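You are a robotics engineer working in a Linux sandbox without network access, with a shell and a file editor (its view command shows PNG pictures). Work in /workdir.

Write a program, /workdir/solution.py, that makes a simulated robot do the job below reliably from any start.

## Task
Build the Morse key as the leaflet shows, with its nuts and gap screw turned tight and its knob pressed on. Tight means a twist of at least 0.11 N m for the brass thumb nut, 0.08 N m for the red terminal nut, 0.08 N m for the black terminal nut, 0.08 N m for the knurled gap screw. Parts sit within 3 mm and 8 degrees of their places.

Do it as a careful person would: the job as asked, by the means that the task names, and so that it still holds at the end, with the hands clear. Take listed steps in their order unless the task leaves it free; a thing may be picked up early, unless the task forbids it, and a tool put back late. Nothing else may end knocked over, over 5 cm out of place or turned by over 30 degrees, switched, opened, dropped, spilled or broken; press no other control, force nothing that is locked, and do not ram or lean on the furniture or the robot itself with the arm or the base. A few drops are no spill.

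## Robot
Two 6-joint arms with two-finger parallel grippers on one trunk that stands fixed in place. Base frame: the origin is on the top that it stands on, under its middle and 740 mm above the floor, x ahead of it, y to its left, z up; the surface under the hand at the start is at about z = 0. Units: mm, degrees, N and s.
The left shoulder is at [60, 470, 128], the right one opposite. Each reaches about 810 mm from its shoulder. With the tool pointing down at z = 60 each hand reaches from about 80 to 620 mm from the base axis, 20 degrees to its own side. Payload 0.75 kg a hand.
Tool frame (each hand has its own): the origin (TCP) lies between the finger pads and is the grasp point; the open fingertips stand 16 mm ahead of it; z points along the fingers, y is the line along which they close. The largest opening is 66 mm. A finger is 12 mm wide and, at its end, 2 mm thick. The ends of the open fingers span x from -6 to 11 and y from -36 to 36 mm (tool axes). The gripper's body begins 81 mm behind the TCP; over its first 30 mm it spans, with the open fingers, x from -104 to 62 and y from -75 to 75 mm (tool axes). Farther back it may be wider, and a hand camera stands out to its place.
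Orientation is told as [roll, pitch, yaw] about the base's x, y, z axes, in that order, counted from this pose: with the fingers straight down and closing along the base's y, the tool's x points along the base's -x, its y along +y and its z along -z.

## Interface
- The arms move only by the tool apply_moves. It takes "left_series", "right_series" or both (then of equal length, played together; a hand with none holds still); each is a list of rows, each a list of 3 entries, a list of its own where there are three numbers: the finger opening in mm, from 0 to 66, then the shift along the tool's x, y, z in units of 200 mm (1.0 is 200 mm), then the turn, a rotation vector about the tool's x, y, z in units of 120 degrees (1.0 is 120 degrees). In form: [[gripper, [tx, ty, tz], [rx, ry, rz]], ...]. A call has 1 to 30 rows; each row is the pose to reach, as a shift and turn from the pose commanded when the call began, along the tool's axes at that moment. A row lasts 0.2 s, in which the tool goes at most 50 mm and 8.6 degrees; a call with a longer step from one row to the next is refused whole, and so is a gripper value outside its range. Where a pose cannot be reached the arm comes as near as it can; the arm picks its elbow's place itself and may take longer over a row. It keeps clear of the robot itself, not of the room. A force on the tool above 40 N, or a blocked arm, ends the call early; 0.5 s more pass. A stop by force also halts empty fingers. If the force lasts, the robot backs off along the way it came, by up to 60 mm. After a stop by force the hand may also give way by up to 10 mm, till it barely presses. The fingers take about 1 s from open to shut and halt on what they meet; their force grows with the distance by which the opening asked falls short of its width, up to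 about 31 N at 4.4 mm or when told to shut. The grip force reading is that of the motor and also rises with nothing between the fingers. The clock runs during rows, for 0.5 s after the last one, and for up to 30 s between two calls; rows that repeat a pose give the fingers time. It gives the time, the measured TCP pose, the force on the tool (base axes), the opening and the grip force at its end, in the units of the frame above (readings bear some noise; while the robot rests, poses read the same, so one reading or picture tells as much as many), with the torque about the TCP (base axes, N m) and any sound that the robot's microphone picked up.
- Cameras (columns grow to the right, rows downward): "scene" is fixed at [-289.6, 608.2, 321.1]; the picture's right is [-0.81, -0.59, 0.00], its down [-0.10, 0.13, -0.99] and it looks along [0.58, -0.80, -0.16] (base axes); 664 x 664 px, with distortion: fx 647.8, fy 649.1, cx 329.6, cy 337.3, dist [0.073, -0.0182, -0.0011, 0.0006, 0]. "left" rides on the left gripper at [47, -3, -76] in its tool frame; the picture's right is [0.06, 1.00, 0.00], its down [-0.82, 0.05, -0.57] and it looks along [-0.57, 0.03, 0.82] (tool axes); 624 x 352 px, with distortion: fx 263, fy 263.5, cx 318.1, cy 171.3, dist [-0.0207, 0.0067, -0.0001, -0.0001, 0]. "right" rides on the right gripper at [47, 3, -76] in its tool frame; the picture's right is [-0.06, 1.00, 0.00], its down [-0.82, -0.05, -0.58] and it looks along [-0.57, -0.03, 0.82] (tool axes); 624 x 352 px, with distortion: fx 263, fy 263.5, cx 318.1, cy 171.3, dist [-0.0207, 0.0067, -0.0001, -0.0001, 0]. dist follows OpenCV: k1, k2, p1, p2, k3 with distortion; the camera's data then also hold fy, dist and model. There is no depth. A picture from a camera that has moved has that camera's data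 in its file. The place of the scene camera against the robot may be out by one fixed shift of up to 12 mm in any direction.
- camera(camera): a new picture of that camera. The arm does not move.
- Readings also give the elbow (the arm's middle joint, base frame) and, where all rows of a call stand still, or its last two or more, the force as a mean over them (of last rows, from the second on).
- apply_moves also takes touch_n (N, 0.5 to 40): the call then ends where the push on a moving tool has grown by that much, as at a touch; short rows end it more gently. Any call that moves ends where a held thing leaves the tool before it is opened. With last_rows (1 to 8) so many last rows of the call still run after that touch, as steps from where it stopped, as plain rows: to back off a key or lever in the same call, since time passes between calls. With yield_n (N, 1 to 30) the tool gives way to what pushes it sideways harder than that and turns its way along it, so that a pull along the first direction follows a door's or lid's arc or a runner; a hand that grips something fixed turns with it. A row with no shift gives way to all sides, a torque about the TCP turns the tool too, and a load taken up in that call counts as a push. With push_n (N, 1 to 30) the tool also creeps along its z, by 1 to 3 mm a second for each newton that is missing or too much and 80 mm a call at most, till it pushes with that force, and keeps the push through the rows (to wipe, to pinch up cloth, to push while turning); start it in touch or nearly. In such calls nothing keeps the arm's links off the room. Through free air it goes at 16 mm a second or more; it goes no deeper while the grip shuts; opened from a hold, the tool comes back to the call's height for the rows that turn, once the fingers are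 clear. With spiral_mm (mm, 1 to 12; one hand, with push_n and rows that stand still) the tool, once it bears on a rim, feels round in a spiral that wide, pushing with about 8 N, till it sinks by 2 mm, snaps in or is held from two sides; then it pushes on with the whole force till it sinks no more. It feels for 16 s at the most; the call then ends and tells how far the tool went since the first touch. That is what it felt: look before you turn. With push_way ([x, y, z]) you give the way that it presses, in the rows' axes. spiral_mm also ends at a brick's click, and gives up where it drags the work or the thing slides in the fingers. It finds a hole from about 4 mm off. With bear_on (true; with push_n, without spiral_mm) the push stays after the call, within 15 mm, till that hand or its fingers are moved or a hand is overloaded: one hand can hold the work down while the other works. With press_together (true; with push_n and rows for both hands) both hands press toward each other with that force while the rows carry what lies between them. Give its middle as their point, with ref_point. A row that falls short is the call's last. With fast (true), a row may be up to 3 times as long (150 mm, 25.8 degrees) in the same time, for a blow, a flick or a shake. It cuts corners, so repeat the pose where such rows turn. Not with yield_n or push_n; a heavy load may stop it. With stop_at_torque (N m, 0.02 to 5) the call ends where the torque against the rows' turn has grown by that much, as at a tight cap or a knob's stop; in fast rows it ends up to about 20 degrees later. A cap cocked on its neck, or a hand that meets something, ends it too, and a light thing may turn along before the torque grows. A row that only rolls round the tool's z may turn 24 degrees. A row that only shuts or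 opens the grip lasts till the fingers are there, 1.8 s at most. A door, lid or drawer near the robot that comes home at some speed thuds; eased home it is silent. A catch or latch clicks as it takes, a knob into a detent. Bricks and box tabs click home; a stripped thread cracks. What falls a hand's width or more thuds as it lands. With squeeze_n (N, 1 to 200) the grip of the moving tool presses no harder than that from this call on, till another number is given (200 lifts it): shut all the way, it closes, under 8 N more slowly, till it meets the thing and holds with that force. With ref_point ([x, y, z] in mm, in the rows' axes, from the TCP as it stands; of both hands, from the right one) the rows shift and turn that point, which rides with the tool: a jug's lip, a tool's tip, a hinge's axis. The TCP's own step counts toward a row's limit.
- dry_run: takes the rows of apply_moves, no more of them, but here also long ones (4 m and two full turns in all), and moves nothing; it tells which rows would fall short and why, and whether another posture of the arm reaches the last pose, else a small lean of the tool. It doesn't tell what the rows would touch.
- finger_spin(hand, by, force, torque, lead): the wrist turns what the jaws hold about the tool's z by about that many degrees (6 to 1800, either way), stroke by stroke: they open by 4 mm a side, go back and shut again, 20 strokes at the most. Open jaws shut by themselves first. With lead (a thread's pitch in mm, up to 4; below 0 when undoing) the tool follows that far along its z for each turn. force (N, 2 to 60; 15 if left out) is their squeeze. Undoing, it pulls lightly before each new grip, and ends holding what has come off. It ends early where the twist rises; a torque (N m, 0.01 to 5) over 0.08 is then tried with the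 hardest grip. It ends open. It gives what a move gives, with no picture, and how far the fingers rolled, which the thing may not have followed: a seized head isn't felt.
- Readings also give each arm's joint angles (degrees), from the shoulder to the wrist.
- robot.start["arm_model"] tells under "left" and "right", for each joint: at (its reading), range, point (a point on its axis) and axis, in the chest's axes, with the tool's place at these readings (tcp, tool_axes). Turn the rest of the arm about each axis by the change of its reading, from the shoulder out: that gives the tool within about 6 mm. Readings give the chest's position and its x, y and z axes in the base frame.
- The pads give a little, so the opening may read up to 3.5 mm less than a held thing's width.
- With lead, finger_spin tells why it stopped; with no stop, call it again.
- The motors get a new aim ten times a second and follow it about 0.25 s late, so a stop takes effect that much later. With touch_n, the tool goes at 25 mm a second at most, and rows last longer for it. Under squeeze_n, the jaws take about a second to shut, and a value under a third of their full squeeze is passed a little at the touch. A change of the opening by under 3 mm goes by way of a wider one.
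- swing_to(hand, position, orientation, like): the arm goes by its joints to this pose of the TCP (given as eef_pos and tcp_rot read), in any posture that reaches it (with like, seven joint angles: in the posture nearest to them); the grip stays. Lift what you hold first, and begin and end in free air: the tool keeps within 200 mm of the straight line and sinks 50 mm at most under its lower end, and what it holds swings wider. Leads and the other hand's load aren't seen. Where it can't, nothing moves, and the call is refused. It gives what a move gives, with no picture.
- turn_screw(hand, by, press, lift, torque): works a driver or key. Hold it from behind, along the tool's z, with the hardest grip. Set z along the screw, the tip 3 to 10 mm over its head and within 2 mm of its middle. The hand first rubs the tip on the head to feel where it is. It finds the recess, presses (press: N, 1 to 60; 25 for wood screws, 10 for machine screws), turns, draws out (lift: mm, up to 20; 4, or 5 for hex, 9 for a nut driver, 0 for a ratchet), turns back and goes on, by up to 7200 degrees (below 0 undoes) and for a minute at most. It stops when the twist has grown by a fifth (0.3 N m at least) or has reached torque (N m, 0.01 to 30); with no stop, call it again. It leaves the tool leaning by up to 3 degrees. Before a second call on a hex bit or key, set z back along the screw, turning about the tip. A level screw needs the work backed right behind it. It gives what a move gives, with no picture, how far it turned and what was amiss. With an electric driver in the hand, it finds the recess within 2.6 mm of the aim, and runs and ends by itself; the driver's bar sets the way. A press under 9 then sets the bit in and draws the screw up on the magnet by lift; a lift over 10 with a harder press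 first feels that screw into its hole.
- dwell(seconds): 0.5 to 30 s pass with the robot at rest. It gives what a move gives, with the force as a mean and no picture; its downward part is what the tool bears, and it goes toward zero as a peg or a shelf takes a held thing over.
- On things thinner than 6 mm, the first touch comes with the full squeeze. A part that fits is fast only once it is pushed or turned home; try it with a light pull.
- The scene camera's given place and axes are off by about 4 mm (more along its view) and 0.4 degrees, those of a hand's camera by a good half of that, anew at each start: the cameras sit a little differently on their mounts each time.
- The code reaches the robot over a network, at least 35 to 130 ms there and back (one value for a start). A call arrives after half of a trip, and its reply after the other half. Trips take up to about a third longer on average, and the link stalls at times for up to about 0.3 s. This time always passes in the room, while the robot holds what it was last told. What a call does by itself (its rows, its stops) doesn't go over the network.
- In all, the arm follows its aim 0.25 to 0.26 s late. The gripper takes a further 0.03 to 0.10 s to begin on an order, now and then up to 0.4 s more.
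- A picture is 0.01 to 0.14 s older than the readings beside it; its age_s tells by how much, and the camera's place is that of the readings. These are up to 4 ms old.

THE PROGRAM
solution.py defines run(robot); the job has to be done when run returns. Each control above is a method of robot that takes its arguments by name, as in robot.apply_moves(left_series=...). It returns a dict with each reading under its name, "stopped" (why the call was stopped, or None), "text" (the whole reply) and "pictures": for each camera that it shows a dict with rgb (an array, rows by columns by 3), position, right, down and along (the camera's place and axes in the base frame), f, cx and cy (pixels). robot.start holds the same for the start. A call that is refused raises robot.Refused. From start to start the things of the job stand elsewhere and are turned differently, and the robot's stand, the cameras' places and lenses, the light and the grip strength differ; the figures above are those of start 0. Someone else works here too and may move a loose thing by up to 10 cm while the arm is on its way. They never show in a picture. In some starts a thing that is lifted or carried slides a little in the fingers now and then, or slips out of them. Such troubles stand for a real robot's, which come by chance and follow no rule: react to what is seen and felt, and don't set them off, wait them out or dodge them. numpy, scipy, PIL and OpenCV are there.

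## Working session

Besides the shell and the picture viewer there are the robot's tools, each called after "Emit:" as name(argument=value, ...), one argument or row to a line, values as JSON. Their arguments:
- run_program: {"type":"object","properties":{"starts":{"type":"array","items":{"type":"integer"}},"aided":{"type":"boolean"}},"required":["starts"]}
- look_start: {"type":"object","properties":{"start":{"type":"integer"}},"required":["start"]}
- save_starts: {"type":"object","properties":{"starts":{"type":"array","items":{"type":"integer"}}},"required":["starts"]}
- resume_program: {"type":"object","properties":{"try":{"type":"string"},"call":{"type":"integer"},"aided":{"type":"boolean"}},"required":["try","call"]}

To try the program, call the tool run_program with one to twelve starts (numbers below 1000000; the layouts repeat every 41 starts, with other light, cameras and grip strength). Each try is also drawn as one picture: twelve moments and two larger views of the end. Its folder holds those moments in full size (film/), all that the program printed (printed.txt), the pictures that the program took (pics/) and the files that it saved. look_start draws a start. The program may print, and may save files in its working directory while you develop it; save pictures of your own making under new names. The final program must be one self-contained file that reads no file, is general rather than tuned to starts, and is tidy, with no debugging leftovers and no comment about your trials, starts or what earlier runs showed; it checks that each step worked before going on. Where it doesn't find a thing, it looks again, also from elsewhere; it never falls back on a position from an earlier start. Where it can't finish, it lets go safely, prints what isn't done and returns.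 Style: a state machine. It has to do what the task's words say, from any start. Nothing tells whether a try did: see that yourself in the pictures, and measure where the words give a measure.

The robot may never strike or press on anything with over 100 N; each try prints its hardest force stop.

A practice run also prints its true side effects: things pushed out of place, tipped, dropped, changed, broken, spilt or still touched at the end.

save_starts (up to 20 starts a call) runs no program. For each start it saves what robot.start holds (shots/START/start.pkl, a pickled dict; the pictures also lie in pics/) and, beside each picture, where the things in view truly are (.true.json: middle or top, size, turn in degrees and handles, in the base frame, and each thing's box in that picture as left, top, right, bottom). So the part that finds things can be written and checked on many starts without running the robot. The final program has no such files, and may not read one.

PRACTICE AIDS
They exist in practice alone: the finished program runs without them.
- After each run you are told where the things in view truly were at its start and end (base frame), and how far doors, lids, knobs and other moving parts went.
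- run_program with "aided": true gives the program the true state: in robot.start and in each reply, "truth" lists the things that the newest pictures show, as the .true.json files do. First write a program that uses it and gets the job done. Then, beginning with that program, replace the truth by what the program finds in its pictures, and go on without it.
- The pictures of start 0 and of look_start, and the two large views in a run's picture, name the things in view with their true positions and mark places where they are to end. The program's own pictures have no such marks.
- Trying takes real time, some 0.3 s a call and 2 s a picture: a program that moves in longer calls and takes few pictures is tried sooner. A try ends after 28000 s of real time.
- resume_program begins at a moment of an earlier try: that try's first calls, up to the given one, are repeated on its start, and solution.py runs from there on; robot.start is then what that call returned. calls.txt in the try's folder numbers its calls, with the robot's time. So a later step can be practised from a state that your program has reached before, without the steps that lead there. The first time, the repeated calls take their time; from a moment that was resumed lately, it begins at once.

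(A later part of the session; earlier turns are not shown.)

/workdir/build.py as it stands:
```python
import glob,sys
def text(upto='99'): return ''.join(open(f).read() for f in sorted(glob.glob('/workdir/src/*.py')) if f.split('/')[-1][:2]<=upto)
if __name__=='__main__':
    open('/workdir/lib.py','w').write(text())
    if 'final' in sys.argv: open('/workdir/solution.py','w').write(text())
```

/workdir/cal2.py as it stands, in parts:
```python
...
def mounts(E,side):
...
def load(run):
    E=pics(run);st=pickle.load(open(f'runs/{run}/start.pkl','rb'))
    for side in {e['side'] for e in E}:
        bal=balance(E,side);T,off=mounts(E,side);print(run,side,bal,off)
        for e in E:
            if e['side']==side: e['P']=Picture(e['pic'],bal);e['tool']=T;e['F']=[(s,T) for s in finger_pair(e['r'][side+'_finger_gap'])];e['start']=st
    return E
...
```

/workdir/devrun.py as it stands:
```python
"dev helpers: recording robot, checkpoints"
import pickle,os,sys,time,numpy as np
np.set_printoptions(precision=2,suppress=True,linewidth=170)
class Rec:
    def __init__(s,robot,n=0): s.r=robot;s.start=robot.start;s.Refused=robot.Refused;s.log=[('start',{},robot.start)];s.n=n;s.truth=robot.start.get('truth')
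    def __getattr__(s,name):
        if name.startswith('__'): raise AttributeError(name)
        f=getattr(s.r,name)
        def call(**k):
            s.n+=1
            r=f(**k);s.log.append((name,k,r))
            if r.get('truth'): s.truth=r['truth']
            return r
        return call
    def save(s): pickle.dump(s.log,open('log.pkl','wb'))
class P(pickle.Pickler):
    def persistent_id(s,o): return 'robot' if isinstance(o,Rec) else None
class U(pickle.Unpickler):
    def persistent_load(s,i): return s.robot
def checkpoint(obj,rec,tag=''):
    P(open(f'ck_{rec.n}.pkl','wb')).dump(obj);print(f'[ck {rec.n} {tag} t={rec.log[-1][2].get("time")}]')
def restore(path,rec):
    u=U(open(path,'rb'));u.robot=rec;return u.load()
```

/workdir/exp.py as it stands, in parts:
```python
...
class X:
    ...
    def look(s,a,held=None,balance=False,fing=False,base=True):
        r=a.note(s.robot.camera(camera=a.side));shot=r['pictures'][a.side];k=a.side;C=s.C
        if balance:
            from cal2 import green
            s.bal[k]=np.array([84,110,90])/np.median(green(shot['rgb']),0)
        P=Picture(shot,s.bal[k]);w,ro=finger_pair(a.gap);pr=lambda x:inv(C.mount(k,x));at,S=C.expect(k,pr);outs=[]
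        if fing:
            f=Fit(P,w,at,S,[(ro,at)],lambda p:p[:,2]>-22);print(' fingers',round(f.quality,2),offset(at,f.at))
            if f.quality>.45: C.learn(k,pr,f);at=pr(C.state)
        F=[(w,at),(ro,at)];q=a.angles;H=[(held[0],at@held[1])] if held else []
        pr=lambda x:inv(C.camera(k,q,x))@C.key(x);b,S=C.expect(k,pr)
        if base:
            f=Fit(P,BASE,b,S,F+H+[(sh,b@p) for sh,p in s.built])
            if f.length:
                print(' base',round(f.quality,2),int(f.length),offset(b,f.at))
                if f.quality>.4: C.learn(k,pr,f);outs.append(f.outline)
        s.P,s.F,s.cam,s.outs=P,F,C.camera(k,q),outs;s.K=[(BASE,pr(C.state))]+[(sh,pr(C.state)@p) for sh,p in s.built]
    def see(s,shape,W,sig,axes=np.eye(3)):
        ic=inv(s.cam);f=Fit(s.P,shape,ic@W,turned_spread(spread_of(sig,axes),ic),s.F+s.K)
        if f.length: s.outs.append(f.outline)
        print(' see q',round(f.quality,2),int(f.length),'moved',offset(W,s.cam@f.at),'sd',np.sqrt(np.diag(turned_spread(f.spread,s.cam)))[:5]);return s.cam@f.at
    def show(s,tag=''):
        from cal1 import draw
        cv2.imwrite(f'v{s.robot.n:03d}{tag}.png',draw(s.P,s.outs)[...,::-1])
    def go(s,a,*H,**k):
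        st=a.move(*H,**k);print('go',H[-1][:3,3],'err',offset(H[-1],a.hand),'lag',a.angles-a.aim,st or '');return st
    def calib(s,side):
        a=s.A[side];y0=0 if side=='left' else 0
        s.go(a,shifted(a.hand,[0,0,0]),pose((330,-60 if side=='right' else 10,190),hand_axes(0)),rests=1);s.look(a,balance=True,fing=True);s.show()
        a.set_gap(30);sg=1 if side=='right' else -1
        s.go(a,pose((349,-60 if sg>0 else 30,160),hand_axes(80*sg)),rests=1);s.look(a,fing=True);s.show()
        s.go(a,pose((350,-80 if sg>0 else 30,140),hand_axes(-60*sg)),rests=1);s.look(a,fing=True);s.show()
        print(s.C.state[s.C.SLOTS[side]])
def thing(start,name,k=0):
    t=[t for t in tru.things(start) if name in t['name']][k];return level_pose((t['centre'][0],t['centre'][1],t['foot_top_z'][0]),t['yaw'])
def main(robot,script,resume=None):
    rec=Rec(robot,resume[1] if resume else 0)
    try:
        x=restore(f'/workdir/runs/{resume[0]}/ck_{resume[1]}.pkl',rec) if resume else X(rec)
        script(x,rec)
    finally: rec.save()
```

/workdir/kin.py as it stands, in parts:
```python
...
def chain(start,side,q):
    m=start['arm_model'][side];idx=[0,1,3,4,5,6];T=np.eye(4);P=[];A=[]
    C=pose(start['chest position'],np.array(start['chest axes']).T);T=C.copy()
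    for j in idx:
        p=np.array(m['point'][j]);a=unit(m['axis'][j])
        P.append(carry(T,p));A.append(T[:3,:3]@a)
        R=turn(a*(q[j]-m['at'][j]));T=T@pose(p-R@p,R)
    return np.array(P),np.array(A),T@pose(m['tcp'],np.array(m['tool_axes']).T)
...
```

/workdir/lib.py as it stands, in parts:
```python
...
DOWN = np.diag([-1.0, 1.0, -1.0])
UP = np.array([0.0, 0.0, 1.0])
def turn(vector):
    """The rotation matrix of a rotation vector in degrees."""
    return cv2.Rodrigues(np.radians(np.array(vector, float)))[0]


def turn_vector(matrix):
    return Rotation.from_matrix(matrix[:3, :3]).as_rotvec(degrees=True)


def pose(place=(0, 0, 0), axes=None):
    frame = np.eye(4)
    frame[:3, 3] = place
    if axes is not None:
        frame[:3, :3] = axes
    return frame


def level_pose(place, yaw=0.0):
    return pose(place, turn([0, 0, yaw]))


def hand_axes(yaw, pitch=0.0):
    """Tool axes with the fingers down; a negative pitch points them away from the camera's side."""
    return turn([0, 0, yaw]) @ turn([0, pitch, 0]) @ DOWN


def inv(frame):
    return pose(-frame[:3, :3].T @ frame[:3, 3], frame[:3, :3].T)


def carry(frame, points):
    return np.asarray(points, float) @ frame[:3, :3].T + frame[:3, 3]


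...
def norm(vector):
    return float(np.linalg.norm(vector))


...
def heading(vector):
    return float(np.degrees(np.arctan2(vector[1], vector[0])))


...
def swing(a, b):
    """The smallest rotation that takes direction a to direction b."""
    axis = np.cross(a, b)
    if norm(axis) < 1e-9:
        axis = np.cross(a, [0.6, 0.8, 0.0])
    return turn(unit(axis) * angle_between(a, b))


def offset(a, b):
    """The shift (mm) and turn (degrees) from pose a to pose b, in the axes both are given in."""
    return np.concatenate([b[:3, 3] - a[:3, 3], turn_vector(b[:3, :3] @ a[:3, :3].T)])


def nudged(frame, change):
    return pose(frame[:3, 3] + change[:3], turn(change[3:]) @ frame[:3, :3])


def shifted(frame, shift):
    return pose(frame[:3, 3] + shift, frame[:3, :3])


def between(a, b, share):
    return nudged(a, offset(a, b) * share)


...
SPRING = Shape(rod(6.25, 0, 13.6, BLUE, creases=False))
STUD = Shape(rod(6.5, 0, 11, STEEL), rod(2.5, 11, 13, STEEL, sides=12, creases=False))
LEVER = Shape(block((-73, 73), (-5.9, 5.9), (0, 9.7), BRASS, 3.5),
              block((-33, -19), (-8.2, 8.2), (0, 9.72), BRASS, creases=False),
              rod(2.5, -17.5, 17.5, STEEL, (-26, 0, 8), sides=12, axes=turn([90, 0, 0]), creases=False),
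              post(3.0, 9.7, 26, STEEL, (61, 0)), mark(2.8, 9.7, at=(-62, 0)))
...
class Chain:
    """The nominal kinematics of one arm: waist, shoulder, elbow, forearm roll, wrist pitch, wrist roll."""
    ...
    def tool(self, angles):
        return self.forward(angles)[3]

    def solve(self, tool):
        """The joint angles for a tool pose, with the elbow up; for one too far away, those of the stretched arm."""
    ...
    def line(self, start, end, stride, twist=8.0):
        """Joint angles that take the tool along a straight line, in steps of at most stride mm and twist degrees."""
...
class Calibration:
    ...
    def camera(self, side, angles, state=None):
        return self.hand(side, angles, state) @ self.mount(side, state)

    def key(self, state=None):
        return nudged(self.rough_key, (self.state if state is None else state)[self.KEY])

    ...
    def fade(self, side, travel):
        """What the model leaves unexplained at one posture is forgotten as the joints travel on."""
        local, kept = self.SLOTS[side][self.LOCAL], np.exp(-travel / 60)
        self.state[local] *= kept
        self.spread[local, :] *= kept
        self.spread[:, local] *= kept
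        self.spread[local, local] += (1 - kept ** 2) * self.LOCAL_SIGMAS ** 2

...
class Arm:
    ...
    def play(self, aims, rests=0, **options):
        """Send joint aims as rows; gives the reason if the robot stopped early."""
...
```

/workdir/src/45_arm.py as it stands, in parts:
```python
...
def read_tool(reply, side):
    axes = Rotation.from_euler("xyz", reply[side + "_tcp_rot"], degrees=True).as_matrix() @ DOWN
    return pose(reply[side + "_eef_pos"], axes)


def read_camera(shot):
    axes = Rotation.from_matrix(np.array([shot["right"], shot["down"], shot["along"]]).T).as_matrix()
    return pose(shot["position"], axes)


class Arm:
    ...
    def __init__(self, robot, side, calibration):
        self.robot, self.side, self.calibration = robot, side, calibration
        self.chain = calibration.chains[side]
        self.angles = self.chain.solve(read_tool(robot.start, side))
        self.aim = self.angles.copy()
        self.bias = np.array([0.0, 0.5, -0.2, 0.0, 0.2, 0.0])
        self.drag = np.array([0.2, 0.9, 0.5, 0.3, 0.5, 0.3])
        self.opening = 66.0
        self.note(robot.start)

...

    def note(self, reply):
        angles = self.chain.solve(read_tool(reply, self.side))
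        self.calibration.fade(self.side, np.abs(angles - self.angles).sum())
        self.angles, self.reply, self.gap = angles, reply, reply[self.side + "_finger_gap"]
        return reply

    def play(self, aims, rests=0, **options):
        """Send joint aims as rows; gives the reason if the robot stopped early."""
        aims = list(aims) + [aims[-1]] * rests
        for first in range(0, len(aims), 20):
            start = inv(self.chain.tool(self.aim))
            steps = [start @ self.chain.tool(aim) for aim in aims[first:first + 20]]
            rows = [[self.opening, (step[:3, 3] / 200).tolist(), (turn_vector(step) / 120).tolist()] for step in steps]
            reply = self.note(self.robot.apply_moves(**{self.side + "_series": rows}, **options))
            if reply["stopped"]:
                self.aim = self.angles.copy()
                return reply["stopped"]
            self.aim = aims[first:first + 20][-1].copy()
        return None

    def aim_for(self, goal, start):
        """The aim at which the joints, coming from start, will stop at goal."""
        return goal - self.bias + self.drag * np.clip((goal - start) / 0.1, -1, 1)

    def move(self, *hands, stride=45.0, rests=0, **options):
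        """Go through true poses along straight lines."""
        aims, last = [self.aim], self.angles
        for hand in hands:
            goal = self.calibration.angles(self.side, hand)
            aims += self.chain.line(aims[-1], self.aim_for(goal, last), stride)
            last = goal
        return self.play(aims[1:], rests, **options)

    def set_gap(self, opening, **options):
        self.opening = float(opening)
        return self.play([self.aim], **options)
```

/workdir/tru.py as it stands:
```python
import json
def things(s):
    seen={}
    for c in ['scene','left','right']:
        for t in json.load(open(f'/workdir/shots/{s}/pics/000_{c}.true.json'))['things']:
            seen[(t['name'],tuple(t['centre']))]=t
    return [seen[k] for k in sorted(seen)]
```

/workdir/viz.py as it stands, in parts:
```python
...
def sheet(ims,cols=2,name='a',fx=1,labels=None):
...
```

```bash
cd /workdir; python3 - <<'E'
s=open('src/45_arm.py').read()
s=s.replace('''    def note(self, reply):
        angles = self.chain.solve(read_tool(reply, self.side))
        self.calibration.fade(self.side, np.abs(angles - self.angles).sum())
        self.angles, self.reply, self.gap = angles, reply, reply[self.side + "_finger_gap"]
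        return reply
''','''    def reads(self, tool):
        angles = self.chain.solve(tool)
        self.calibration.fade(self.side, np.abs(angles - self.angles).sum())
        self.angles = angles

    def note(self, reply):
        self.reads(read_tool(reply, self.side))
        self.reply, self.gap = reply, reply[self.side + "_finger_gap"]
        return reply

    def snap(self):
        shot = self.robot.camera(camera=self.side)["pictures"][self.side]
        self.reads(read_camera(shot) @ inv(self.calibration.mounts[self.side]))
        return shot
''')
s=s.replace('''            if reply["stopped"]:
                self.aim = self.angles.copy()
                return reply["stopped"]''','''            if reply["stopped"] or "out of reach" in reply["text"]:
                self.aim = self.angles.copy()
                return reply["stopped"] or "out of reach"''')
open('src/45_arm.py','w').write(s)
s=open('exp.py').read()
s=s.replace("r=a.note(s.robot.camera(camera=a.side));shot=r['pictures'][a.side];","shot=a.snap();")
s=s.replace('''    def calib(s,side):
''','''    def park(s,side):
        a=s.A[side];sg=1 if side=='left' else -1;h=a.hand
        s.go(a,shifted(h,[0,0,max(0,200-h[2,3])]),pose((340,sg*350,270),hand_axes(0)))
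    def calib(s,side):
        s.park('left' if side=='right' else 'right')
''')
s=s.replace("s.go(a,shifted(a.hand,[0,0,0]),pose((330","s.go(a,pose((330")
open('exp.py','w').write(s)
E
python3 build.py
cat > sh.py <<'E'
import sys,glob,cv2,viz
run=sorted(glob.glob('/workdir/runs/'+sys.argv[1]+'*'))[-1];fs=sorted(glob.glob(run+'/v*.png'))
sel=eval(sys.argv[2]) if len(sys.argv)>2 else range(len(fs));crop=eval(sys.argv[3]) if len(sys.argv)>3 else (0,0,1248,704);fx=float(sys.argv[4]) if len(sys.argv)>4 else .5
ims=[cv2.imread(fs[i])[crop[1]:crop[3],crop[0]:crop[2],::-1] for i in sel]
viz.sheet(ims,max(1,int(1500//((crop[2]-crop[0])*fx))),fx=fx,labels=[fs[i].split('/')[-1][:-4] for i in sel]);print(len(fs))
E
```

```text
(no output)
```

Emit:
run_program(
  starts=[15],
)

```text
start 15: the program ran to its end; ended at 37 s after 29 calls; force stops 0; side effects: none; picture: runs/010_start15/film.png
truly, at the start (base frame, mm): contact stud middle [268.0, -8.0, 16.0], turned -15.0 degrees; coil spring middle [194.0, -31.0, 7.0], turned -8.0 degrees; key lever middle [484.0, -64.0, 32.0], turned -90.0 degrees; bearing bridge middle [419.0, 126.0, 22.0], turned -90.0 degrees; finger disc middle [444.0, -239.0, 21.0], turned -90.0 degrees; brass thumb nut middle [284.0, 246.0, 7.0], turned 172.0 degrees; brass thumb nut middle [428.0, -84.0, 16.0], turned 88.0 degrees; knurled gap screw middle [170.0, -84.0, 16.0], turned 67.0 degrees; key knob middle [255.0, -110.0, 23.0], turned 163.0 degrees; red terminal nut middle [198.0, -302.0, 9.0], turned -144.0 degrees; black terminal nut middle [513.0, -268.0, 18.0], turned -137.0 degrees; key base middle [349.0, -60.0, 43.0], turned -90.0 degrees; green work board middle [374.0, -64.0, 14.0], turned -90.0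 degrees; green t-shirt middle [328.0, -518.0, 42.0]; morse key leaflet middle [661.0, -128.0, 133.0], turned -90.0 degrees; orange t-shirt middle [278.0, 398.0, 51.0]
truly, at the end (base frame, mm): contact stud middle [268.0, -8.0, 16.0], turned -15.0 degrees; coil spring middle [349.0, -84.0, 38.0], turned -8.0 degrees; key lever middle [484.0, -64.0, 32.0], turned -90.0 degrees; bearing bridge middle [419.0, 126.0, 22.0], turned -90.0 degrees; finger disc middle [444.0, -239.0, 21.0], turned -90.0 degrees; brass thumb nut middle [284.0, 246.0, 7.0], turned 172.0 degrees; brass thumb nut middle [428.0, -84.0, 16.0], turned 88.0 degrees; knurled gap screw middle [170.0, -84.0, 16.0], turned 67.0 degrees; key knob middle [255.0, -110.0, 23.0], turned 163.0 degrees; red terminal nut middle [198.0, -302.0, 9.0], turned -144.0 degrees; black terminal nut middle [513.0, -268.0, 18.0], turned -137.0 degrees; key base middle [349.0, -60.0, 43.0], turned -90.0 degrees; green work board middle [374.0, -64.0, 14.0], turned -90.0 degrees; orange t-shirt middle [278.0, 398.0, 51.0]; morse key leaflet middle [661.0, -128.0, 133.0], turned -90.0 degrees; folded blue t-shirt middle [583.0, 387.0, 29.0], turned -89.0 degrees

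 [-0.13  0.99  0.03 -0.19]
 [-0.02  0.02 -1.   20.86]
 [ 0.    0.    0.    1.  ]]
go [188.68 -30.18 125.03] err [ 0.53  1.19  0.25 -0.18 -0.31  0.1 ] lag [ 0.14  1.69 -0.21 -0.36 -0.02  0.1 ] 
go [341.41 -84.04  76.86] err [ 0.38  0.32 -2.06  0.03 -0.1  -0.23] lag [ 0.02 -0.25 -0.54 -0.07  0.29  0.28] 
 base 0.5 2046 [ 0.82  0.23  0.7  -0.01  0.15 -0.29]
 see q 0.39 85 moved [ 0.59  0.14 -0.14 -0.5  -1.6   0.  ] sd [0.41 0.39 0.84 1.87 2.01]
[-0.6  -0.05 21.  ]
go [340.86 -84.13  65.  ] err [-0.44 -0.5  -2.64 -0.01  0.02  0.05] lag [-0.04 -0.34 -0.27 -0.15  0.23  0.27] 
go [340.86 -84.13  65.  ] err [ 1.5   0.53  2.92 -0.12 -0.28 -0.04] lag [ 0.03  1.13 -0.3  -0.29  0.23  0.02] 
go [340.86 -84.13  65.  ] err [ 0.08  0.02 -1.78  0.08 -0.09 -0.03] lag [ 0.04  0.65 -0.43 -0.32  0.26  0.35] 
 base 0.46 1987 [ 0.09  0.53 -0.3  -0.09  0.03 -0.13]
 see q 0.45 91 moved [-0.08 -0.53 -0.07  2.34 -0.36  0.  ] sd [0.42 0.43 0.81 2.02 1.87]
[-0.52 -0.58 21.07] [24.58 -0.19 32.89]
[ck 24  t=None]
go [340.93 -83.6   48.07] err [ 0.75 -0.34  1.94  0.01 -0.2   0.34] lag [0. 0. 0. 0. 0. 0.] stopped in row 13 (right hand): the force on the tool changed by as much as was asked; the commanded pose now lies on the row's line, as far along as the tool got
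time: 34.8
left_eef_pos: [339.4, 353.5, 273.5]
left_tcp_rot: [-1.1, -1.1, 0.1]
left_ft_force: [4.5, -2.4, 5.5]
left_wrist_torque: [0.14, 0.25, 0.05]
left_finger_gap: 66.0
left_grasp_force: 0.0
left_joint angles: [22.3, -11.2, 0.0, 93.7, 0.6, 96.1, 22.4]
left_elbow: [61.2, 472.0, 437.9]
right_eef_pos: [346.4, -77.0, 50.4]
right_tcp_rot: [1.5, -1.8, -0.8]
right_ft_force: [-2.1, -2.4, -0.6]
right_wrist_torque: [0.2, -0.05, -0.01]
right_finger_gap: 12.1
right_grasp_force: 10.3
right_joint angles: [54.1, 29.4, 0.0, 82.1, -0.6, 66.2, 55.1]
right_elbow: [176.0, -306.9, 360.5]
right joints allow a turn about the tool's z of: [120.0, -230.0]
chest position: [0.2, 0.0, 128.1]
chest axes: [[1.0, 0.0, 0.0], [0.0, 1.0, 0.0], [0.0, 0.0, 1.0]]
stopped in row 13 (right hand): the force on the tool changed by as much as was asked; the commanded pose now lies on the row's line, as far along as the tool got
[24.68  0.73 19.94]
 base 0.45 1852 [-0.15  0.06 -0.09 -0.06 -0.01 -0.11]
 see q 0.37 61 moved [ 0.06 -0.08  0.07  0.13  0.14  0.  ] sd [0.66 0.54 0.85 2.52 2.71]
go [340.93 -83.6   92.07] err [-1.98 -0.3   5.06 -0.45  0.33 -0.21] lag [ 0.04  1.23 -0.4  -0.27  1.13  0.13] 
 base 0.53 1858 [ 0.1   0.44 -0.27  0.05  0.05  0.03]
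[ck 29  t=None]
```

```bash
cd /workdir; head -32 runs/010_start15/printed.txt | cut -c1-200; python3 sh.py 010 "[4,5,6,7,8,9,10]" "(400,60,900,460)" .75
```

```text
go [340. 350. 270.] err [ 1.5   2.6   2.7  -1.   -1.3   0.19] lag [ 0.64  0.49 -0.28 -0.72 -0.39  0.3 ] 
go [330. -60. 190.] err [ 2.9  4.5 -1.7  0.5 -0.4  0. ] lag [-0.17  0.37 -0.65 -0.11  0.23 -0.28] 
 fingers 0.67 [-1.41  0.51  3.02 -0.1   0.06  0.15]
 base 0.64 1454 [11.25  1.72 -0.01 -1.85  0.51  2.4 ]
go [349. -60. 160.] err [ 1.17  0.33 -5.15 -0.78 -0.11  0.17] lag [ 0.32  0.34 -0.96 -0.23  0.8   0.25] 
 fingers 0.46 [-0.01 -0.04 -0.55 -0.11  0.01 -0.01]
 base 0.55 1131 [1.93 0.31 0.35 0.2  0.26 0.17]
go [350. -80. 140.] err [-0.27  0.4  -1.84  0.02 -0.12  0.02] lag [ 0.27  1.38 -0.33 -0.43  0.19 -0.23] 
 fingers 0.43 [ 0.01 -0.05 -0.33 -0.05  0.01 -0.  ]
 base 0.67 942 [-0.13  0.59  0.88  0.22 -0.14  0.  ]
[-0.18  0.06 -0.31  0.39  2.44 -2.58  0.44 -0.02 -0.73  0.    0.02 -0.05 -0.03 -0.03  0.    1.51  1.79 -2.08  0.21  0.27 -0.03 -0.26  0.5   0.16 -0.01 -0.03
  0.04]
[ck 8  t=None]
go [194.  -31.   55.6] err [ 0.58 -0.33 -2.03 -0.15 -0.52  0.46] lag [ 0.2  -0.23 -0.59 -0.62  0.41 -0.01] 
 base 0.49 691 [ 3.98  0.4   0.3   0.06 -0.06 -0.07]
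 see q 0.67 100 moved [-6.83  0.42 -0.56  0.   -0.    0.  ] sd [0.34 0.14 0.84 0.1  0.1 ]
go [187.17 -30.58  33.04] err [ 0.14 -1.06 -3.26 -0.08 -0.28 -0.  ] lag [-0.12 -0.29 -0.19 -0.63  0.08  0.53] 
 base 0.23 239 [-0.06  0.35 -0.17 -0.01 -0.01  0.01]
 see q 0.63 117 moved [ 0.27  0.01 -0.3   0.   -0.   -0.  ] sd [0.38 0.13 0.71 0.1  0.1 ]
go [187.45 -30.58  18.74] err [ 0.17 -0.87 -2.26  0.03 -0.16  0.39] lag [ 0.22 -0.36 -0.27 -0.47  0.16  0.01] 
go [187.45 -30.58  18.74] err [ 0.89 -0.89  0.78 -0.39 -0.38 -0.31] lag [ 0.1   0.81  0.16 -0.84  0.13  0.34] 
 base 0.13 193 [ 0.12  0.49 -0.33 -0.03  0.02 -0.  ]
 see q 0.49 128 moved [-0.06  0.02  0.09 -0.   -0.   -0.  ] sd [0.36 0.13 0.65 0.1  0.1 ]
[ck 15  t=None]
time: 22.9
left_eef_pos: [339.4, 353.2, 273.2]
left_tcp_rot: [-1.0, -1.0, 0.1]
left_ft_force: [2.7, -1.6, 0.1]
left_mean force: [2.74, -1.56, 0.21]
left_wrist_torque: [0.04, -0.1, 0.02]
left_finger_gap: 66.0
left_grasp_force: 0.1
11
```

View /workdir/pics/a.png

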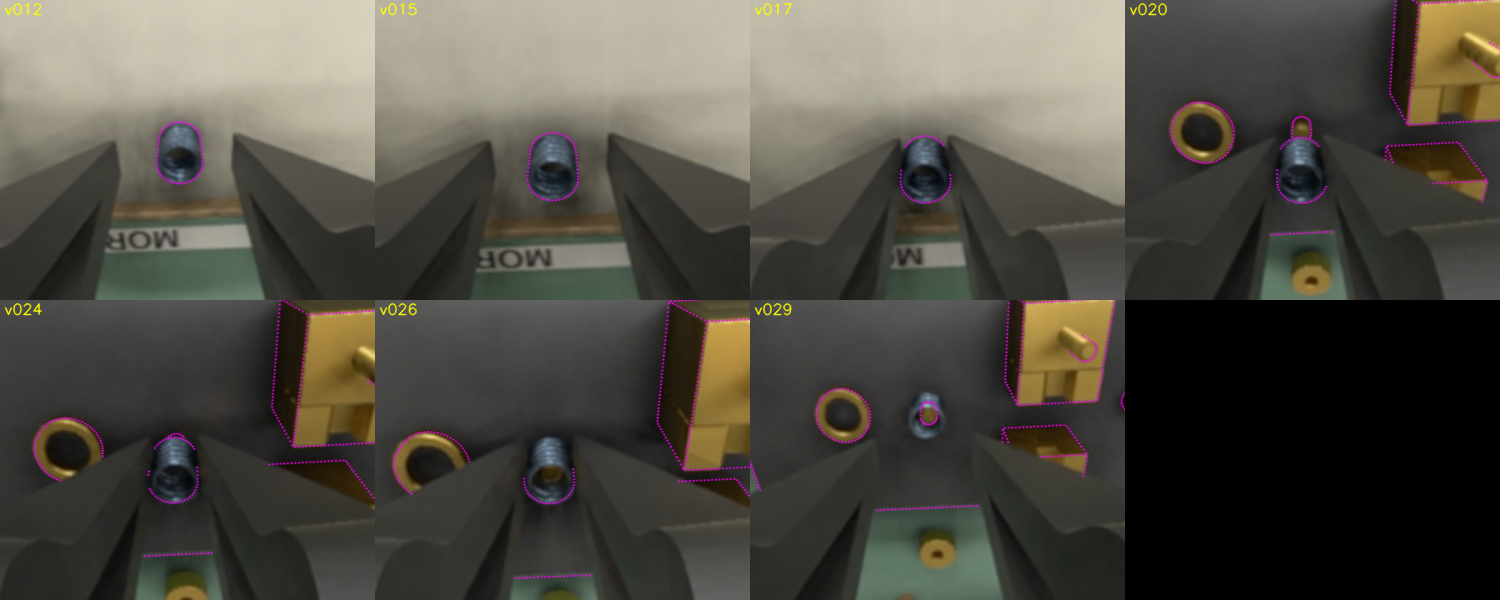

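```bash
cd /workdir
cat > solution.py <<'E'
import sys;sys.path.insert(0,'/workdir')
from exp import *
def script(x,rec):
    a=x.A['right'];x.go(a,pose((349,-60,130),hand_axes(0)),rests=1);q0=a.aim.copy();D=[]
    sc=np.array([.5,1.6,1.2,1,1,.8])
    seq=list(np.arange(1,13)*.1)+list(1.2-np.arange(1,25)*.1)+list(-1.2+np.arange(1,19)*.1)
    for v in seq:
        a.play([q0+v*sc]);D.append((a.aim-q0,a.angles-q0))
    for v in range(6):
        a.play([a.aim+[0,0,0,0,0,.5*(-1)**v]]);D.append((a.aim-q0,a.angles-q0))
    pickle.dump(D,open('D.pkl','wb'))
def run(robot): main(robot,script,('010_start15',29))
E
```

```text
(no output)
```

Emit:
resume_program(
  try="010_start15",
  call=29,
)

```text
start 15: the program ran to its end; ended at 85 s after 61 calls; force stops 0; side effects: none; picture: runs/011_start15/film.png
truly, at the start (base frame, mm): contact stud middle [268.0, -8.0, 16.0], turned -15.0 degrees; coil spring middle [194.0, -31.0, 7.0], turned -8.0 degrees; key lever middle [484.0, -64.0, 32.0], turned -90.0 degrees; bearing bridge middle [419.0, 126.0, 22.0], turned -90.0 degrees; finger disc middle [444.0, -239.0, 21.0], turned -90.0 degrees; brass thumb nut middle [284.0, 246.0, 7.0], turned 172.0 degrees; brass thumb nut middle [428.0, -84.0, 16.0], turned 88.0 degrees; knurled gap screw middle [170.0, -84.0, 16.0], turned 67.0 degrees; key knob middle [255.0, -110.0, 23.0], turned 163.0 degrees; red terminal nut middle [198.0, -302.0, 9.0], turned -144.0 degrees; black terminal nut middle [513.0, -268.0, 18.0], turned -137.0 degrees; key base middle [349.0, -60.0, 43.0], turned -90.0 degrees; green work board middle [374.0, -64.0, 14.0], turned -90.0 degrees; green t-shirt middle [328.0, -518.0, 42.0]; morse key leaflet middle [661.0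, -128.0, 133.0], turned -90.0 degrees; orange t-shirt middle [278.0, 398.0, 51.0]
truly, at the end (base frame, mm): contact stud middle [268.0, -8.0, 16.0], turned -15.0 degrees; coil spring middle [349.0, -84.0, 38.0], turned -8.0 degrees; key lever middle [484.0, -64.0, 32.0], turned -90.0 degrees; bearing bridge middle [419.0, 126.0, 22.0], turned -90.0 degrees; finger disc middle [444.0, -239.0, 21.0], turned -90.0 degrees; brass thumb nut middle [284.0, 246.0, 7.0], turned 172.0 degrees; brass thumb nut middle [428.0, -84.0, 16.0], turned 88.0 degrees; knurled gap screw middle [170.0, -84.0, 16.0], turned 67.0 degrees; key knob middle [255.0, -110.0, 23.0], turned 163.0 degrees; red terminal nut middle [198.0, -302.0, 9.0], turned -144.0 degrees; black terminal nut middle [513.0, -268.0, 18.0], turned -137.0 degrees; key base middle [349.0, -60.0, 43.0], turned -90.0 degrees; green work board middle [374.0, -64.0, 14.0], turned -90.0 degrees; orange t-shirt middle [278.0, 398.0, 51.0]; morse key leaflet middle [661.0, -128.0, 133.0], turned -90.0 degrees; folded blue t-shirt middle [583.0, 387.0, 29.0], turned -89.0 degrees
go [349. -60. 130.] err [-2.88 -0.28  0.03 -0.71  0.58 -0.26] lag [ 0.03 -0.13 -0.12 -0.17  0.76  0.26]
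```

```bash
cd /workdir; cat > plot.py <<'E'
import cv2,numpy as np
def plots(series,cols=3,w=480,h=260,name='a'):
    "series: list of (title,[y arrays or (x,y)])"
    ims=[];C=[(0,0,255),(255,0,0),(0,140,0),(0,140,255),(200,0,200),(100,100,0)]
    for title,ys in series:
        im=np.full((h,w,3),255,np.uint8);xy=[y if isinstance(y,tuple) else (np.arange(len(y)),y) for y in ys]
        X=np.concatenate([np.asarray(a,float) for a,b in xy]);Y=np.concatenate([np.asarray(b,float) for a,b in xy]);x0,x1,y0,y1=X.min(),X.max()+1e-9,Y.min(),Y.max()+1e-9
        f=lambda x,y:(int(10+(x-x0)/(x1-x0)*(w-20)),int(h-10-(y-y0)/(y1-y0)*(h-35)))
        if y0<0<y1: cv2.line(im,f(x0,0),f(x1,0),(200,200,200))
        for (a,b),c,y in zip(xy,C,ys):
            P=[f(*p) for p in zip(a,b)]
            for p in P: cv2.circle(im,p,2,c,-1)
            if not isinstance(y,tuple): cv2.polylines(im,[np.array(P)],False,c)
        cv2.putText(im,f'{title} x[{x0:.2f},{x1:.2f}] y[{y0:.2f},{y1:.2f}]',(4,14),0,.45,(0,0,0),1,cv2.LINE_AA);cv2.rectangle(im,(0,0),(w-1,h-1),(0,0,0));ims.append(im)
    while len(ims)%cols: ims.append(ims[0]*0+255)
    cv2.imwrite(f'/workdir/pics/{name}.png',np.vstack([np.hstack(ims[i:i+cols]) for i in range(0,len(ims),cols)]))
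E
python3 -c "
import pickle,numpy as np,plot
D=np.array(pickle.load(open('runs/011_start15/D.pkl','rb')))
plot.plots([(str(j),[D[:,0,j],D[:,1,j]]) for j in range(6)])"
```

```text
(no output)
```

View /workdir/pics/a.png

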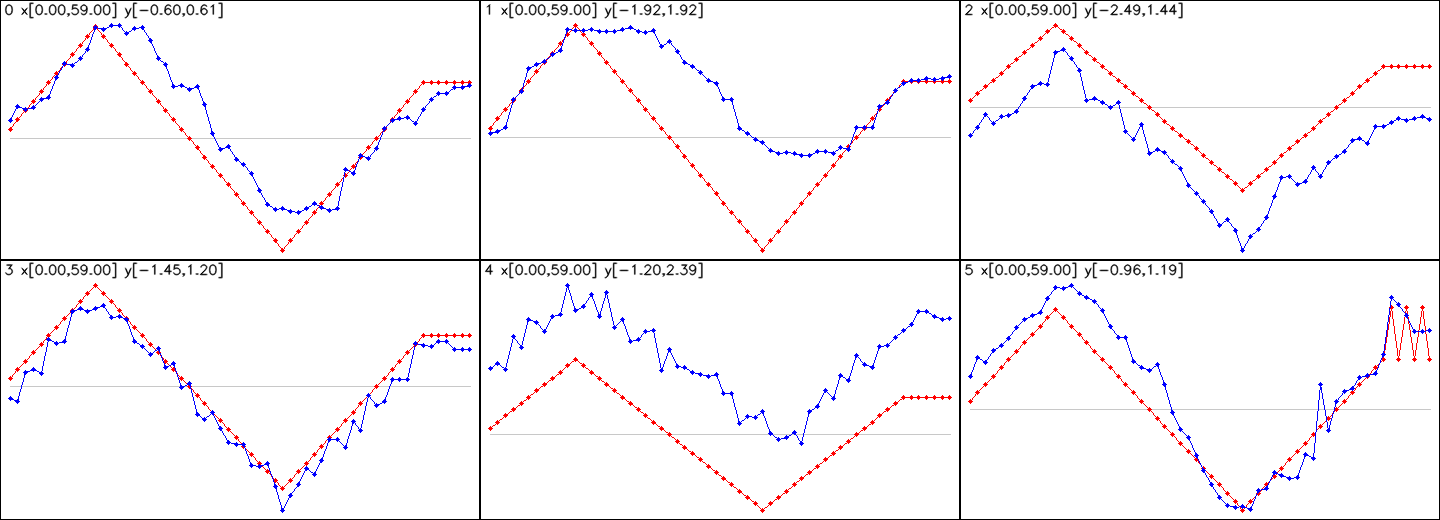

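```bash
cd /workdir; cat > t.py <<'E'
from lib import *
import pickle,plot
np.set_printoptions(precision=2,suppress=True,linewidth=160)
D=np.array(pickle.load(open('runs/011_start15/D.pkl','rb')));L=pickle.load(open('runs/011_start15/log.pkl','rb'))[2:]
J=np.array([l[2]['right_joint angles'] for l in L])[:,Chain.JOINTS]
d=(J-D[:,1]);print(d.std(0));J=J-d.mean(0)
plot.plots([(str(j),[D[:,0,j],D[:,1,j],J[:,j]]) for j in range(6)])
L0=pickle.load(open('runs/010_start15/log.pkl','rb'));ch=Chain(L0[0][2],'right')
print(np.std([offset(ch.tool(np.array(l[2]['right_joint angles'])[Chain.JOINTS]),read_tool(l[2],'right')) for l in L],0))
print(np.array([np.r_[l[2]['left_eef_pos'],l[2]['left_tcp_rot'],l[2]['left_joint angles']] for l in L[:6]]))
for a,b in zip(L0,L0[1:]):
    if b[0]=='camera' and a[0]!='camera': print(offset(pose(),inv(read_tool(a[2],'right'))@read_camera(b[2]['pictures']['right'])))
E
python3 t.py
```

```text
[0.03 0.05 0.08 0.04 0.07 0.04]
[0.24 0.22 0.32 0.05 0.04 0.05]
[[339.1 353.7 273.2  -1.1  -1.1   0.1  22.3 -11.2   0.   93.7   0.6  96.1  22.4]
 [339.1 353.7 273.2  -1.1  -1.1   0.1  22.3 -11.2   0.   93.7   0.6  96.1  22.4]
 [339.1 353.7 273.2  -1.1  -1.1   0.1  22.3 -11.2   0.   93.7   0.6  96.1  22.4]
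 [339.1 353.8 273.3  -1.1  -1.1   0.1  22.3 -11.2   0.   93.7   0.6  96.1  22.4]
 [339.1 353.8 273.3  -1.1  -1.1   0.1  22.3 -11.2   0.   93.7   0.6  96.1  22.4]
 [339.1 353.8 273.3  -1.1  -1.1   0.1  22.3 -11.2   0.   93.7   0.6  96.1  22.4]]
[ 47.77   1.96 -75.42 -26.99 -28.42  90.28]
[ 47.99   3.7  -75.59 -26.96 -28.57  90.16]
[ 47.     1.69 -75.47 -26.82 -28.45  90.3 ]
[ 47.79   2.14 -75.26 -26.94 -28.46  90.24]
[ 48.06   1.94 -75.41 -26.94 -28.4   90.22]
[ 47.85   2.18 -75.29 -26.93 -28.38  90.25]
[ 47.77   2.11 -75.3  -26.94 -28.4   90.25]
[ 47.93   2.16 -75.14 -26.91 -28.44  90.24]
[ 48.02   1.96 -75.44 -26.96 -28.45  90.26]
[ 47.85   1.88 -75.62 -26.93 -28.39  90.31]
[ 47.83   2.01 -75.48 -26.93 -28.44  90.23]
```

View /workdir/pics/a.png

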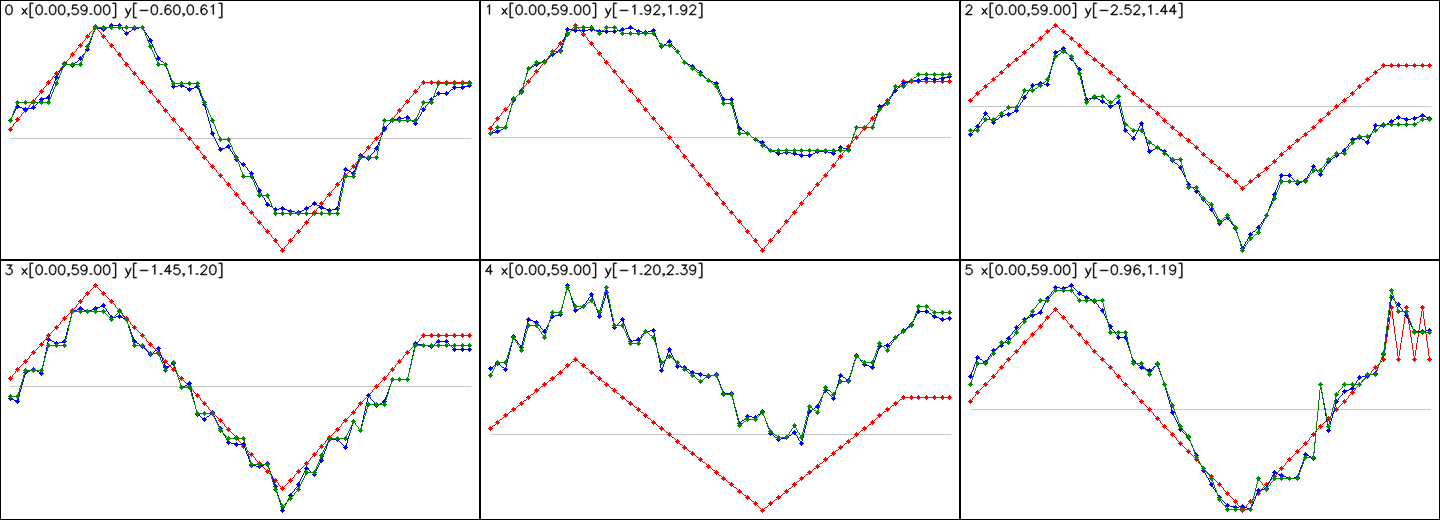

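```bash
cd /workdir; cat > t.py <<'E'
from lib import *
import pickle,plot
np.set_printoptions(precision=2,suppress=True,linewidth=160)
L=pickle.load(open('runs/011_start15/log.pkl','rb'))[2:];D=np.array(pickle.load(open('runs/011_start15/D.pkl','rb')))
L0=pickle.load(open('runs/010_start15/log.pkl','rb'));ch=Chain(L0[0][2],'right')
q=np.array([ch.solve(read_tool(l[2],'right')) for l in L]);aim=q-D[:,1]+D[:,0];T0=ch.tool(aim[0])
A=np.array([offset(T0,ch.tool(a)) for a in aim]);R=np.array([offset(T0,ch.tool(a)) for a in q])
h=turn([0,0,q[0,0]]);A[:,:3]=A[:,:3]@h;R[:,:3]=R[:,:3]@h;A[:,3:]=A[:,3:]@h;R[:,3:]=R[:,3:]@h
plot.plots([(n,[A[:,j],R[:,j]]) for j,n in enumerate(['radial','tang','z','rr','rt','rz'])])
print(np.diff(R-A,2,axis=0).std(0)/6**.5, np.diff(q-aim,2,axis=0).std(0)/6**.5);print(np.corrcoef(np.diff(q-aim,2,axis=0).T))
print(np.diff([l[2]['time'] for l in L])[:10])
E
python3 t.py
```

```text
[0.51 0.26 0.74 0.1  0.21 0.13] [0.03 0.08 0.11 0.1  0.18 0.14]
[[ 1.   -0.1  -0.08 -0.7  -0.04  0.46]
 [-0.1   1.   -0.4  -0.02  0.76  0.17]
 [-0.08 -0.4   1.    0.16 -0.58 -0.2 ]
 [-0.7  -0.02  0.16  1.    0.09 -0.44]
 [-0.04  0.76 -0.58  0.09  1.    0.25]
 [ 0.46  0.17 -0.2  -0.44  0.25  1.  ]]
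[0.8 0.9 0.7 0.8 0.9 0.7 0.8 0.8 0.7 0.8]
```

View /workdir/pics/a.png

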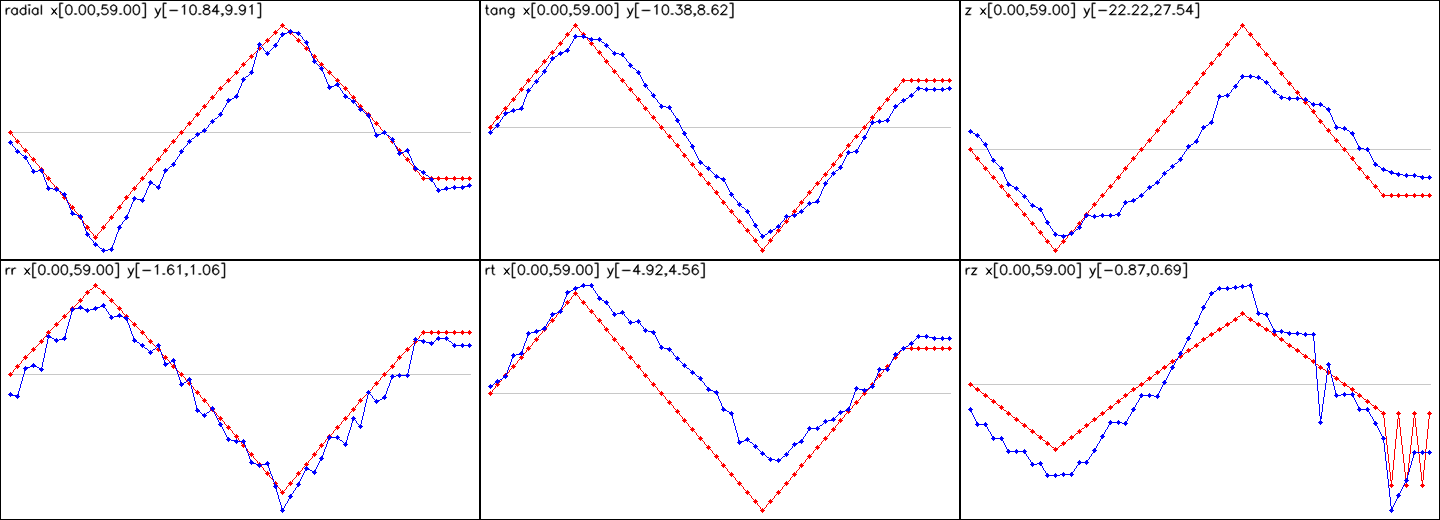

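```bash
cd /workdir; python3 - <<'E'
s=open('src/45_arm.py').read()
i=s.index('    def play(')
s=s[:i]+'''    def play(self, aims, rests=0, **options):
        """Send joint aims as rows; gives the reason if the robot stopped early."""
        aims = list(aims) + [aims[-1]] * rests
        for first in range(0, len(aims), 22):
            start = self.chain.tool(self.aim)
            tools = [self.chain.tool(aim) for aim in aims[first:first + 22]]
            rows = [[self.opening, (step[:3, 3] / 200).tolist(), (turn_vector(step) / 120).tolist()]
                    for step in inv(start) @ np.array(tools)]
            reply = self.note(self.robot.apply_moves(**{self.side + "_series": rows}, **options))
            if reply["stopped"] or "out of reach" in reply["text"]:
                line = [between(a, b, share) for a, b in zip([start] + tools, tools) for share in np.linspace(0, 1, 21)]
                self.aim = self.chain.solve(min(line, key=lambda tool: norm(tool[:3, 3] - reply[self.side + "_eef_pos"])))
                self.adrift = True
                return reply["stopped"] or "out of reach"
            self.aim = aims[first:first + 22][-1].copy()
        return None

    def move(self, *hands, stride=45.0, rests=0, **options):
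        """Go through true poses along straight lines."""
        aims = [self.aim]
        for hand in hands:
            aims += self.chain.line(aims[-1], self.calibration.angles(self.side, hand), stride)
        return self.play(aims[1:], rests, **options)

    def step(self, change, stride=5.0, rests=0, **options):
        """Change the aim by a shift and a turn, so that the hand trails it as it does now."""
        goal = self.chain.solve(nudged(self.chain.tool(self.aim), np.array(change, float)))
        return self.play(self.chain.line(self.aim, goal, stride), rests, **options)

    def resync(self):
        """After a stop the commanded pose is known only roughly: set it anew, in free air."""
        tool = self.chain.tool(self.aim)
        turns = Rotation.from_matrix(tool[:3, :3] @ DOWN).as_euler("xyz", degrees=True)
        self.note(self.robot.swing_to(hand=self.side, position=tool[:3, 3].tolist(), orientation=turns.tolist(),
                                      like=self.reply[self.side + "_joint angles"]))
        self.adrift = False

    def set_gap(self, opening, **options):
        self.opening = float(opening)
        return self.play([self.aim], **options)
'''
s=s.replace('''        self.bias = np.array([0.0, 0.5, -0.2, 0.0, 0.2, 0.0])
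        self.drag = np.array([0.2, 0.9, 0.5, 0.3, 0.5, 0.3])
''','''        self.adrift = False
''')
open('src/45_arm.py','w').write(s)
s=open('exp.py').read()
s=s.replace('''def thing(start''','''    def creep(s,a,G,tol=.6,tries=5,point=(0,0,0),lead=3.):
        "come down on G, correcting sideways"
        for i in range(tries):
            e=offset(a.hand@pose(point),G@pose(point))
            if norm(e[:2])<tol and e[2]>-1.2: break
            d=offset(a.hand,G);d[:2]*=.85;d[3:]*=.7
            d[:2]+=.85*np.cross(np.radians(d[3:])*(.3/.7),a.hand[:3,:3]@point)[:2]
            d[2]=min(0,d[2]+(lead if d[2]<-lead-2 else 0));a.step(d,stride=6)
        print('creep',i,'err',offset(G,a.hand))
    def pick(s,a,shape,W,tips,width,yaw,sig=[.1,.1,.1],squeeze=12,at=(0,0),pitch=0):
        def G(h):
            ax=hand_axes(yaw+(heading(W[:3,0]) if sig[2]>1 else 0),pitch);return pose(carry(W,[*at,tips])+UP*h-ax@[0,0,15.6],ax)
        z=W[2,3];a.opening=min(66,width+16);h=a.hand
        s.go(a,shifted(h,[0,0,max(0,135-h[2,3])]),shifted(G(0),[0,0,135-G(0)[2,3]]),G(45),rests=1);s.look(a);W=s.see(shape,W,[4,4,.7]+sig);s.show();W[2,3]=z
        s.go(a,G(16),stride=12,rests=1);s.look(a);W=s.see(shape,W,[2,2,.7]+sig);s.show()
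        s.creep(a,G(0),1.,4);a.set_gap(0,squeeze_n=squeeze);print('gap',a.gap,a.reply[a.side+'_grasp_force']);s.look(a);W=s.see(shape,W,[1,1,.5,2,2,sig[2]]);s.show();H=inv(a.hand)@W
        print('held',H[:3,3],'tips',(inv(W)@a.hand@pose((0,0,15.6)))[:3,3]);s.go(a,shifted(a.hand,[0,0,35]),stride=12);s.H=H;s.shape=shape;return H
    def rehold(s,a,sig=[1,.3,.5,.5,3,.5]):
        s.look(a,(s.shape,s.H));s.H=inv(a.hand)@s.see(s.shape,a.hand@s.H,sig,a.hand[:3,:3]);s.show();s.where(a)
    def where(s,a):
        o=inv(s.C.key())@a.hand@s.H;print(' part in key',o[:3,3],turn_vector(o),'H',s.H[:3,3])
    def hover(s,a,seat,z,yaw=None,off=(0,0)):
        def T(h):
            S=s.C.key()@shifted(seat,[*off,h-seat[2,3]])
            if yaw is None: return S@inv(s.H)
            ax=hand_axes(yaw);ax=swing(ax@s.H[:3,2],UP)@ax if abs(s.H[2,2])<.995 else ax
            return pose(S[:3,3]-ax@s.H[:3,3],ax)
        h=a.hand
        s.go(a,shifted(h,[0,0,max(0,140-h[2,3])]),shifted(T(z),[0,0,max(140-T(z)[2,3],25)]),T(z+8),rests=1);s.rehold(a)
        s.creep(a,T(z),.5,6,s.H[:3,3]);s.rehold(a);s.creep(a,T(z),.5,4,s.H[:3,3]);s.where(a)
    def down(s,a,d,n=6,**k):
        st=a.step([0,0,-d,0,0,0],stride=2,touch_n=n,**k);print('down',(st or '')[:60],a.reply[a.side+'_ft_force']);s.where(a)
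    def leave(s,a,gap):
        a.set_gap(gap);a.step([0,0,60,0,0,0],stride=15,rests=1)
        if a.adrift: t=a.reply['time'];h=a.hand;a.resync();print('resync',a.reply['time']-t,offset(h,a.hand),a.angles-a.aim)
        s.look(a);W=s.see(s.shape,s.C.key()@s.seat,[1.5,1.5,3,4,4,2]);s.show();o=inv(s.C.key())@W;print('placed',o[:3,3],turn_vector(o));s.built.append((s.shape,o))
def thing(start''')
s=s.replace("def thing(start,name,k=0):\n    t=[t for t in tru.things(start) if name in t['name']][k];return level_pose((t['centre'][0],t['centre'][1],t['foot_top_z'][0]),t['yaw'])",
"def thing(start,name,k=0,x=None):\n    t=[t for t in tru.things(start) if name in t['name']][k];W=level_pose((t['centre'][0],t['centre'][1],t['foot_top_z'][0]),t['yaw'])\n    return x.C.key()@inv(level_pose((349,-60,9),-90))@W if x else W")
open('exp.py','w').write(s)
E
python3 build.py
cat > solution.py <<'E'
import sys;sys.path.insert(0,'/workdir')
from exp import *
def script(x,rec):
    a=x.A['right'];a.adrift=True;a.resync();x.built=[(SPRING,pose((24,0,22)))]
    x.pick(a,STUD,thing(15,'stud',x=x),7,13,0);x.seat=pose((56,0,22));x.hover(a,x.seat,30,0);checkpoint(x,rec);x.down(a,14);x.rehold(a);x.leave(a,25);checkpoint(x,rec)
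    x.pick(a,LEVER,thing(15,'lever',x=x),1,12,180,[.5,.5,3],20,(2,0),-12);x.seat=pose((10,0,33));checkpoint(x,rec);x.hover(a,x.seat,51);checkpoint(x,rec);x.down(a,25);x.rehold(a);x.leave(a,24);checkpoint(x,rec)
def run(robot): main(robot,script,('010_start15',29))
E
cat > o.sh <<'E'
d=$(ls -d /workdir/runs/$1* | tail -1); cut -c1-${2:-170} $d/printed.txt | grep -v '^ base\|^go ' | tail -${3:-60}
E
```

```text
(no output)
```

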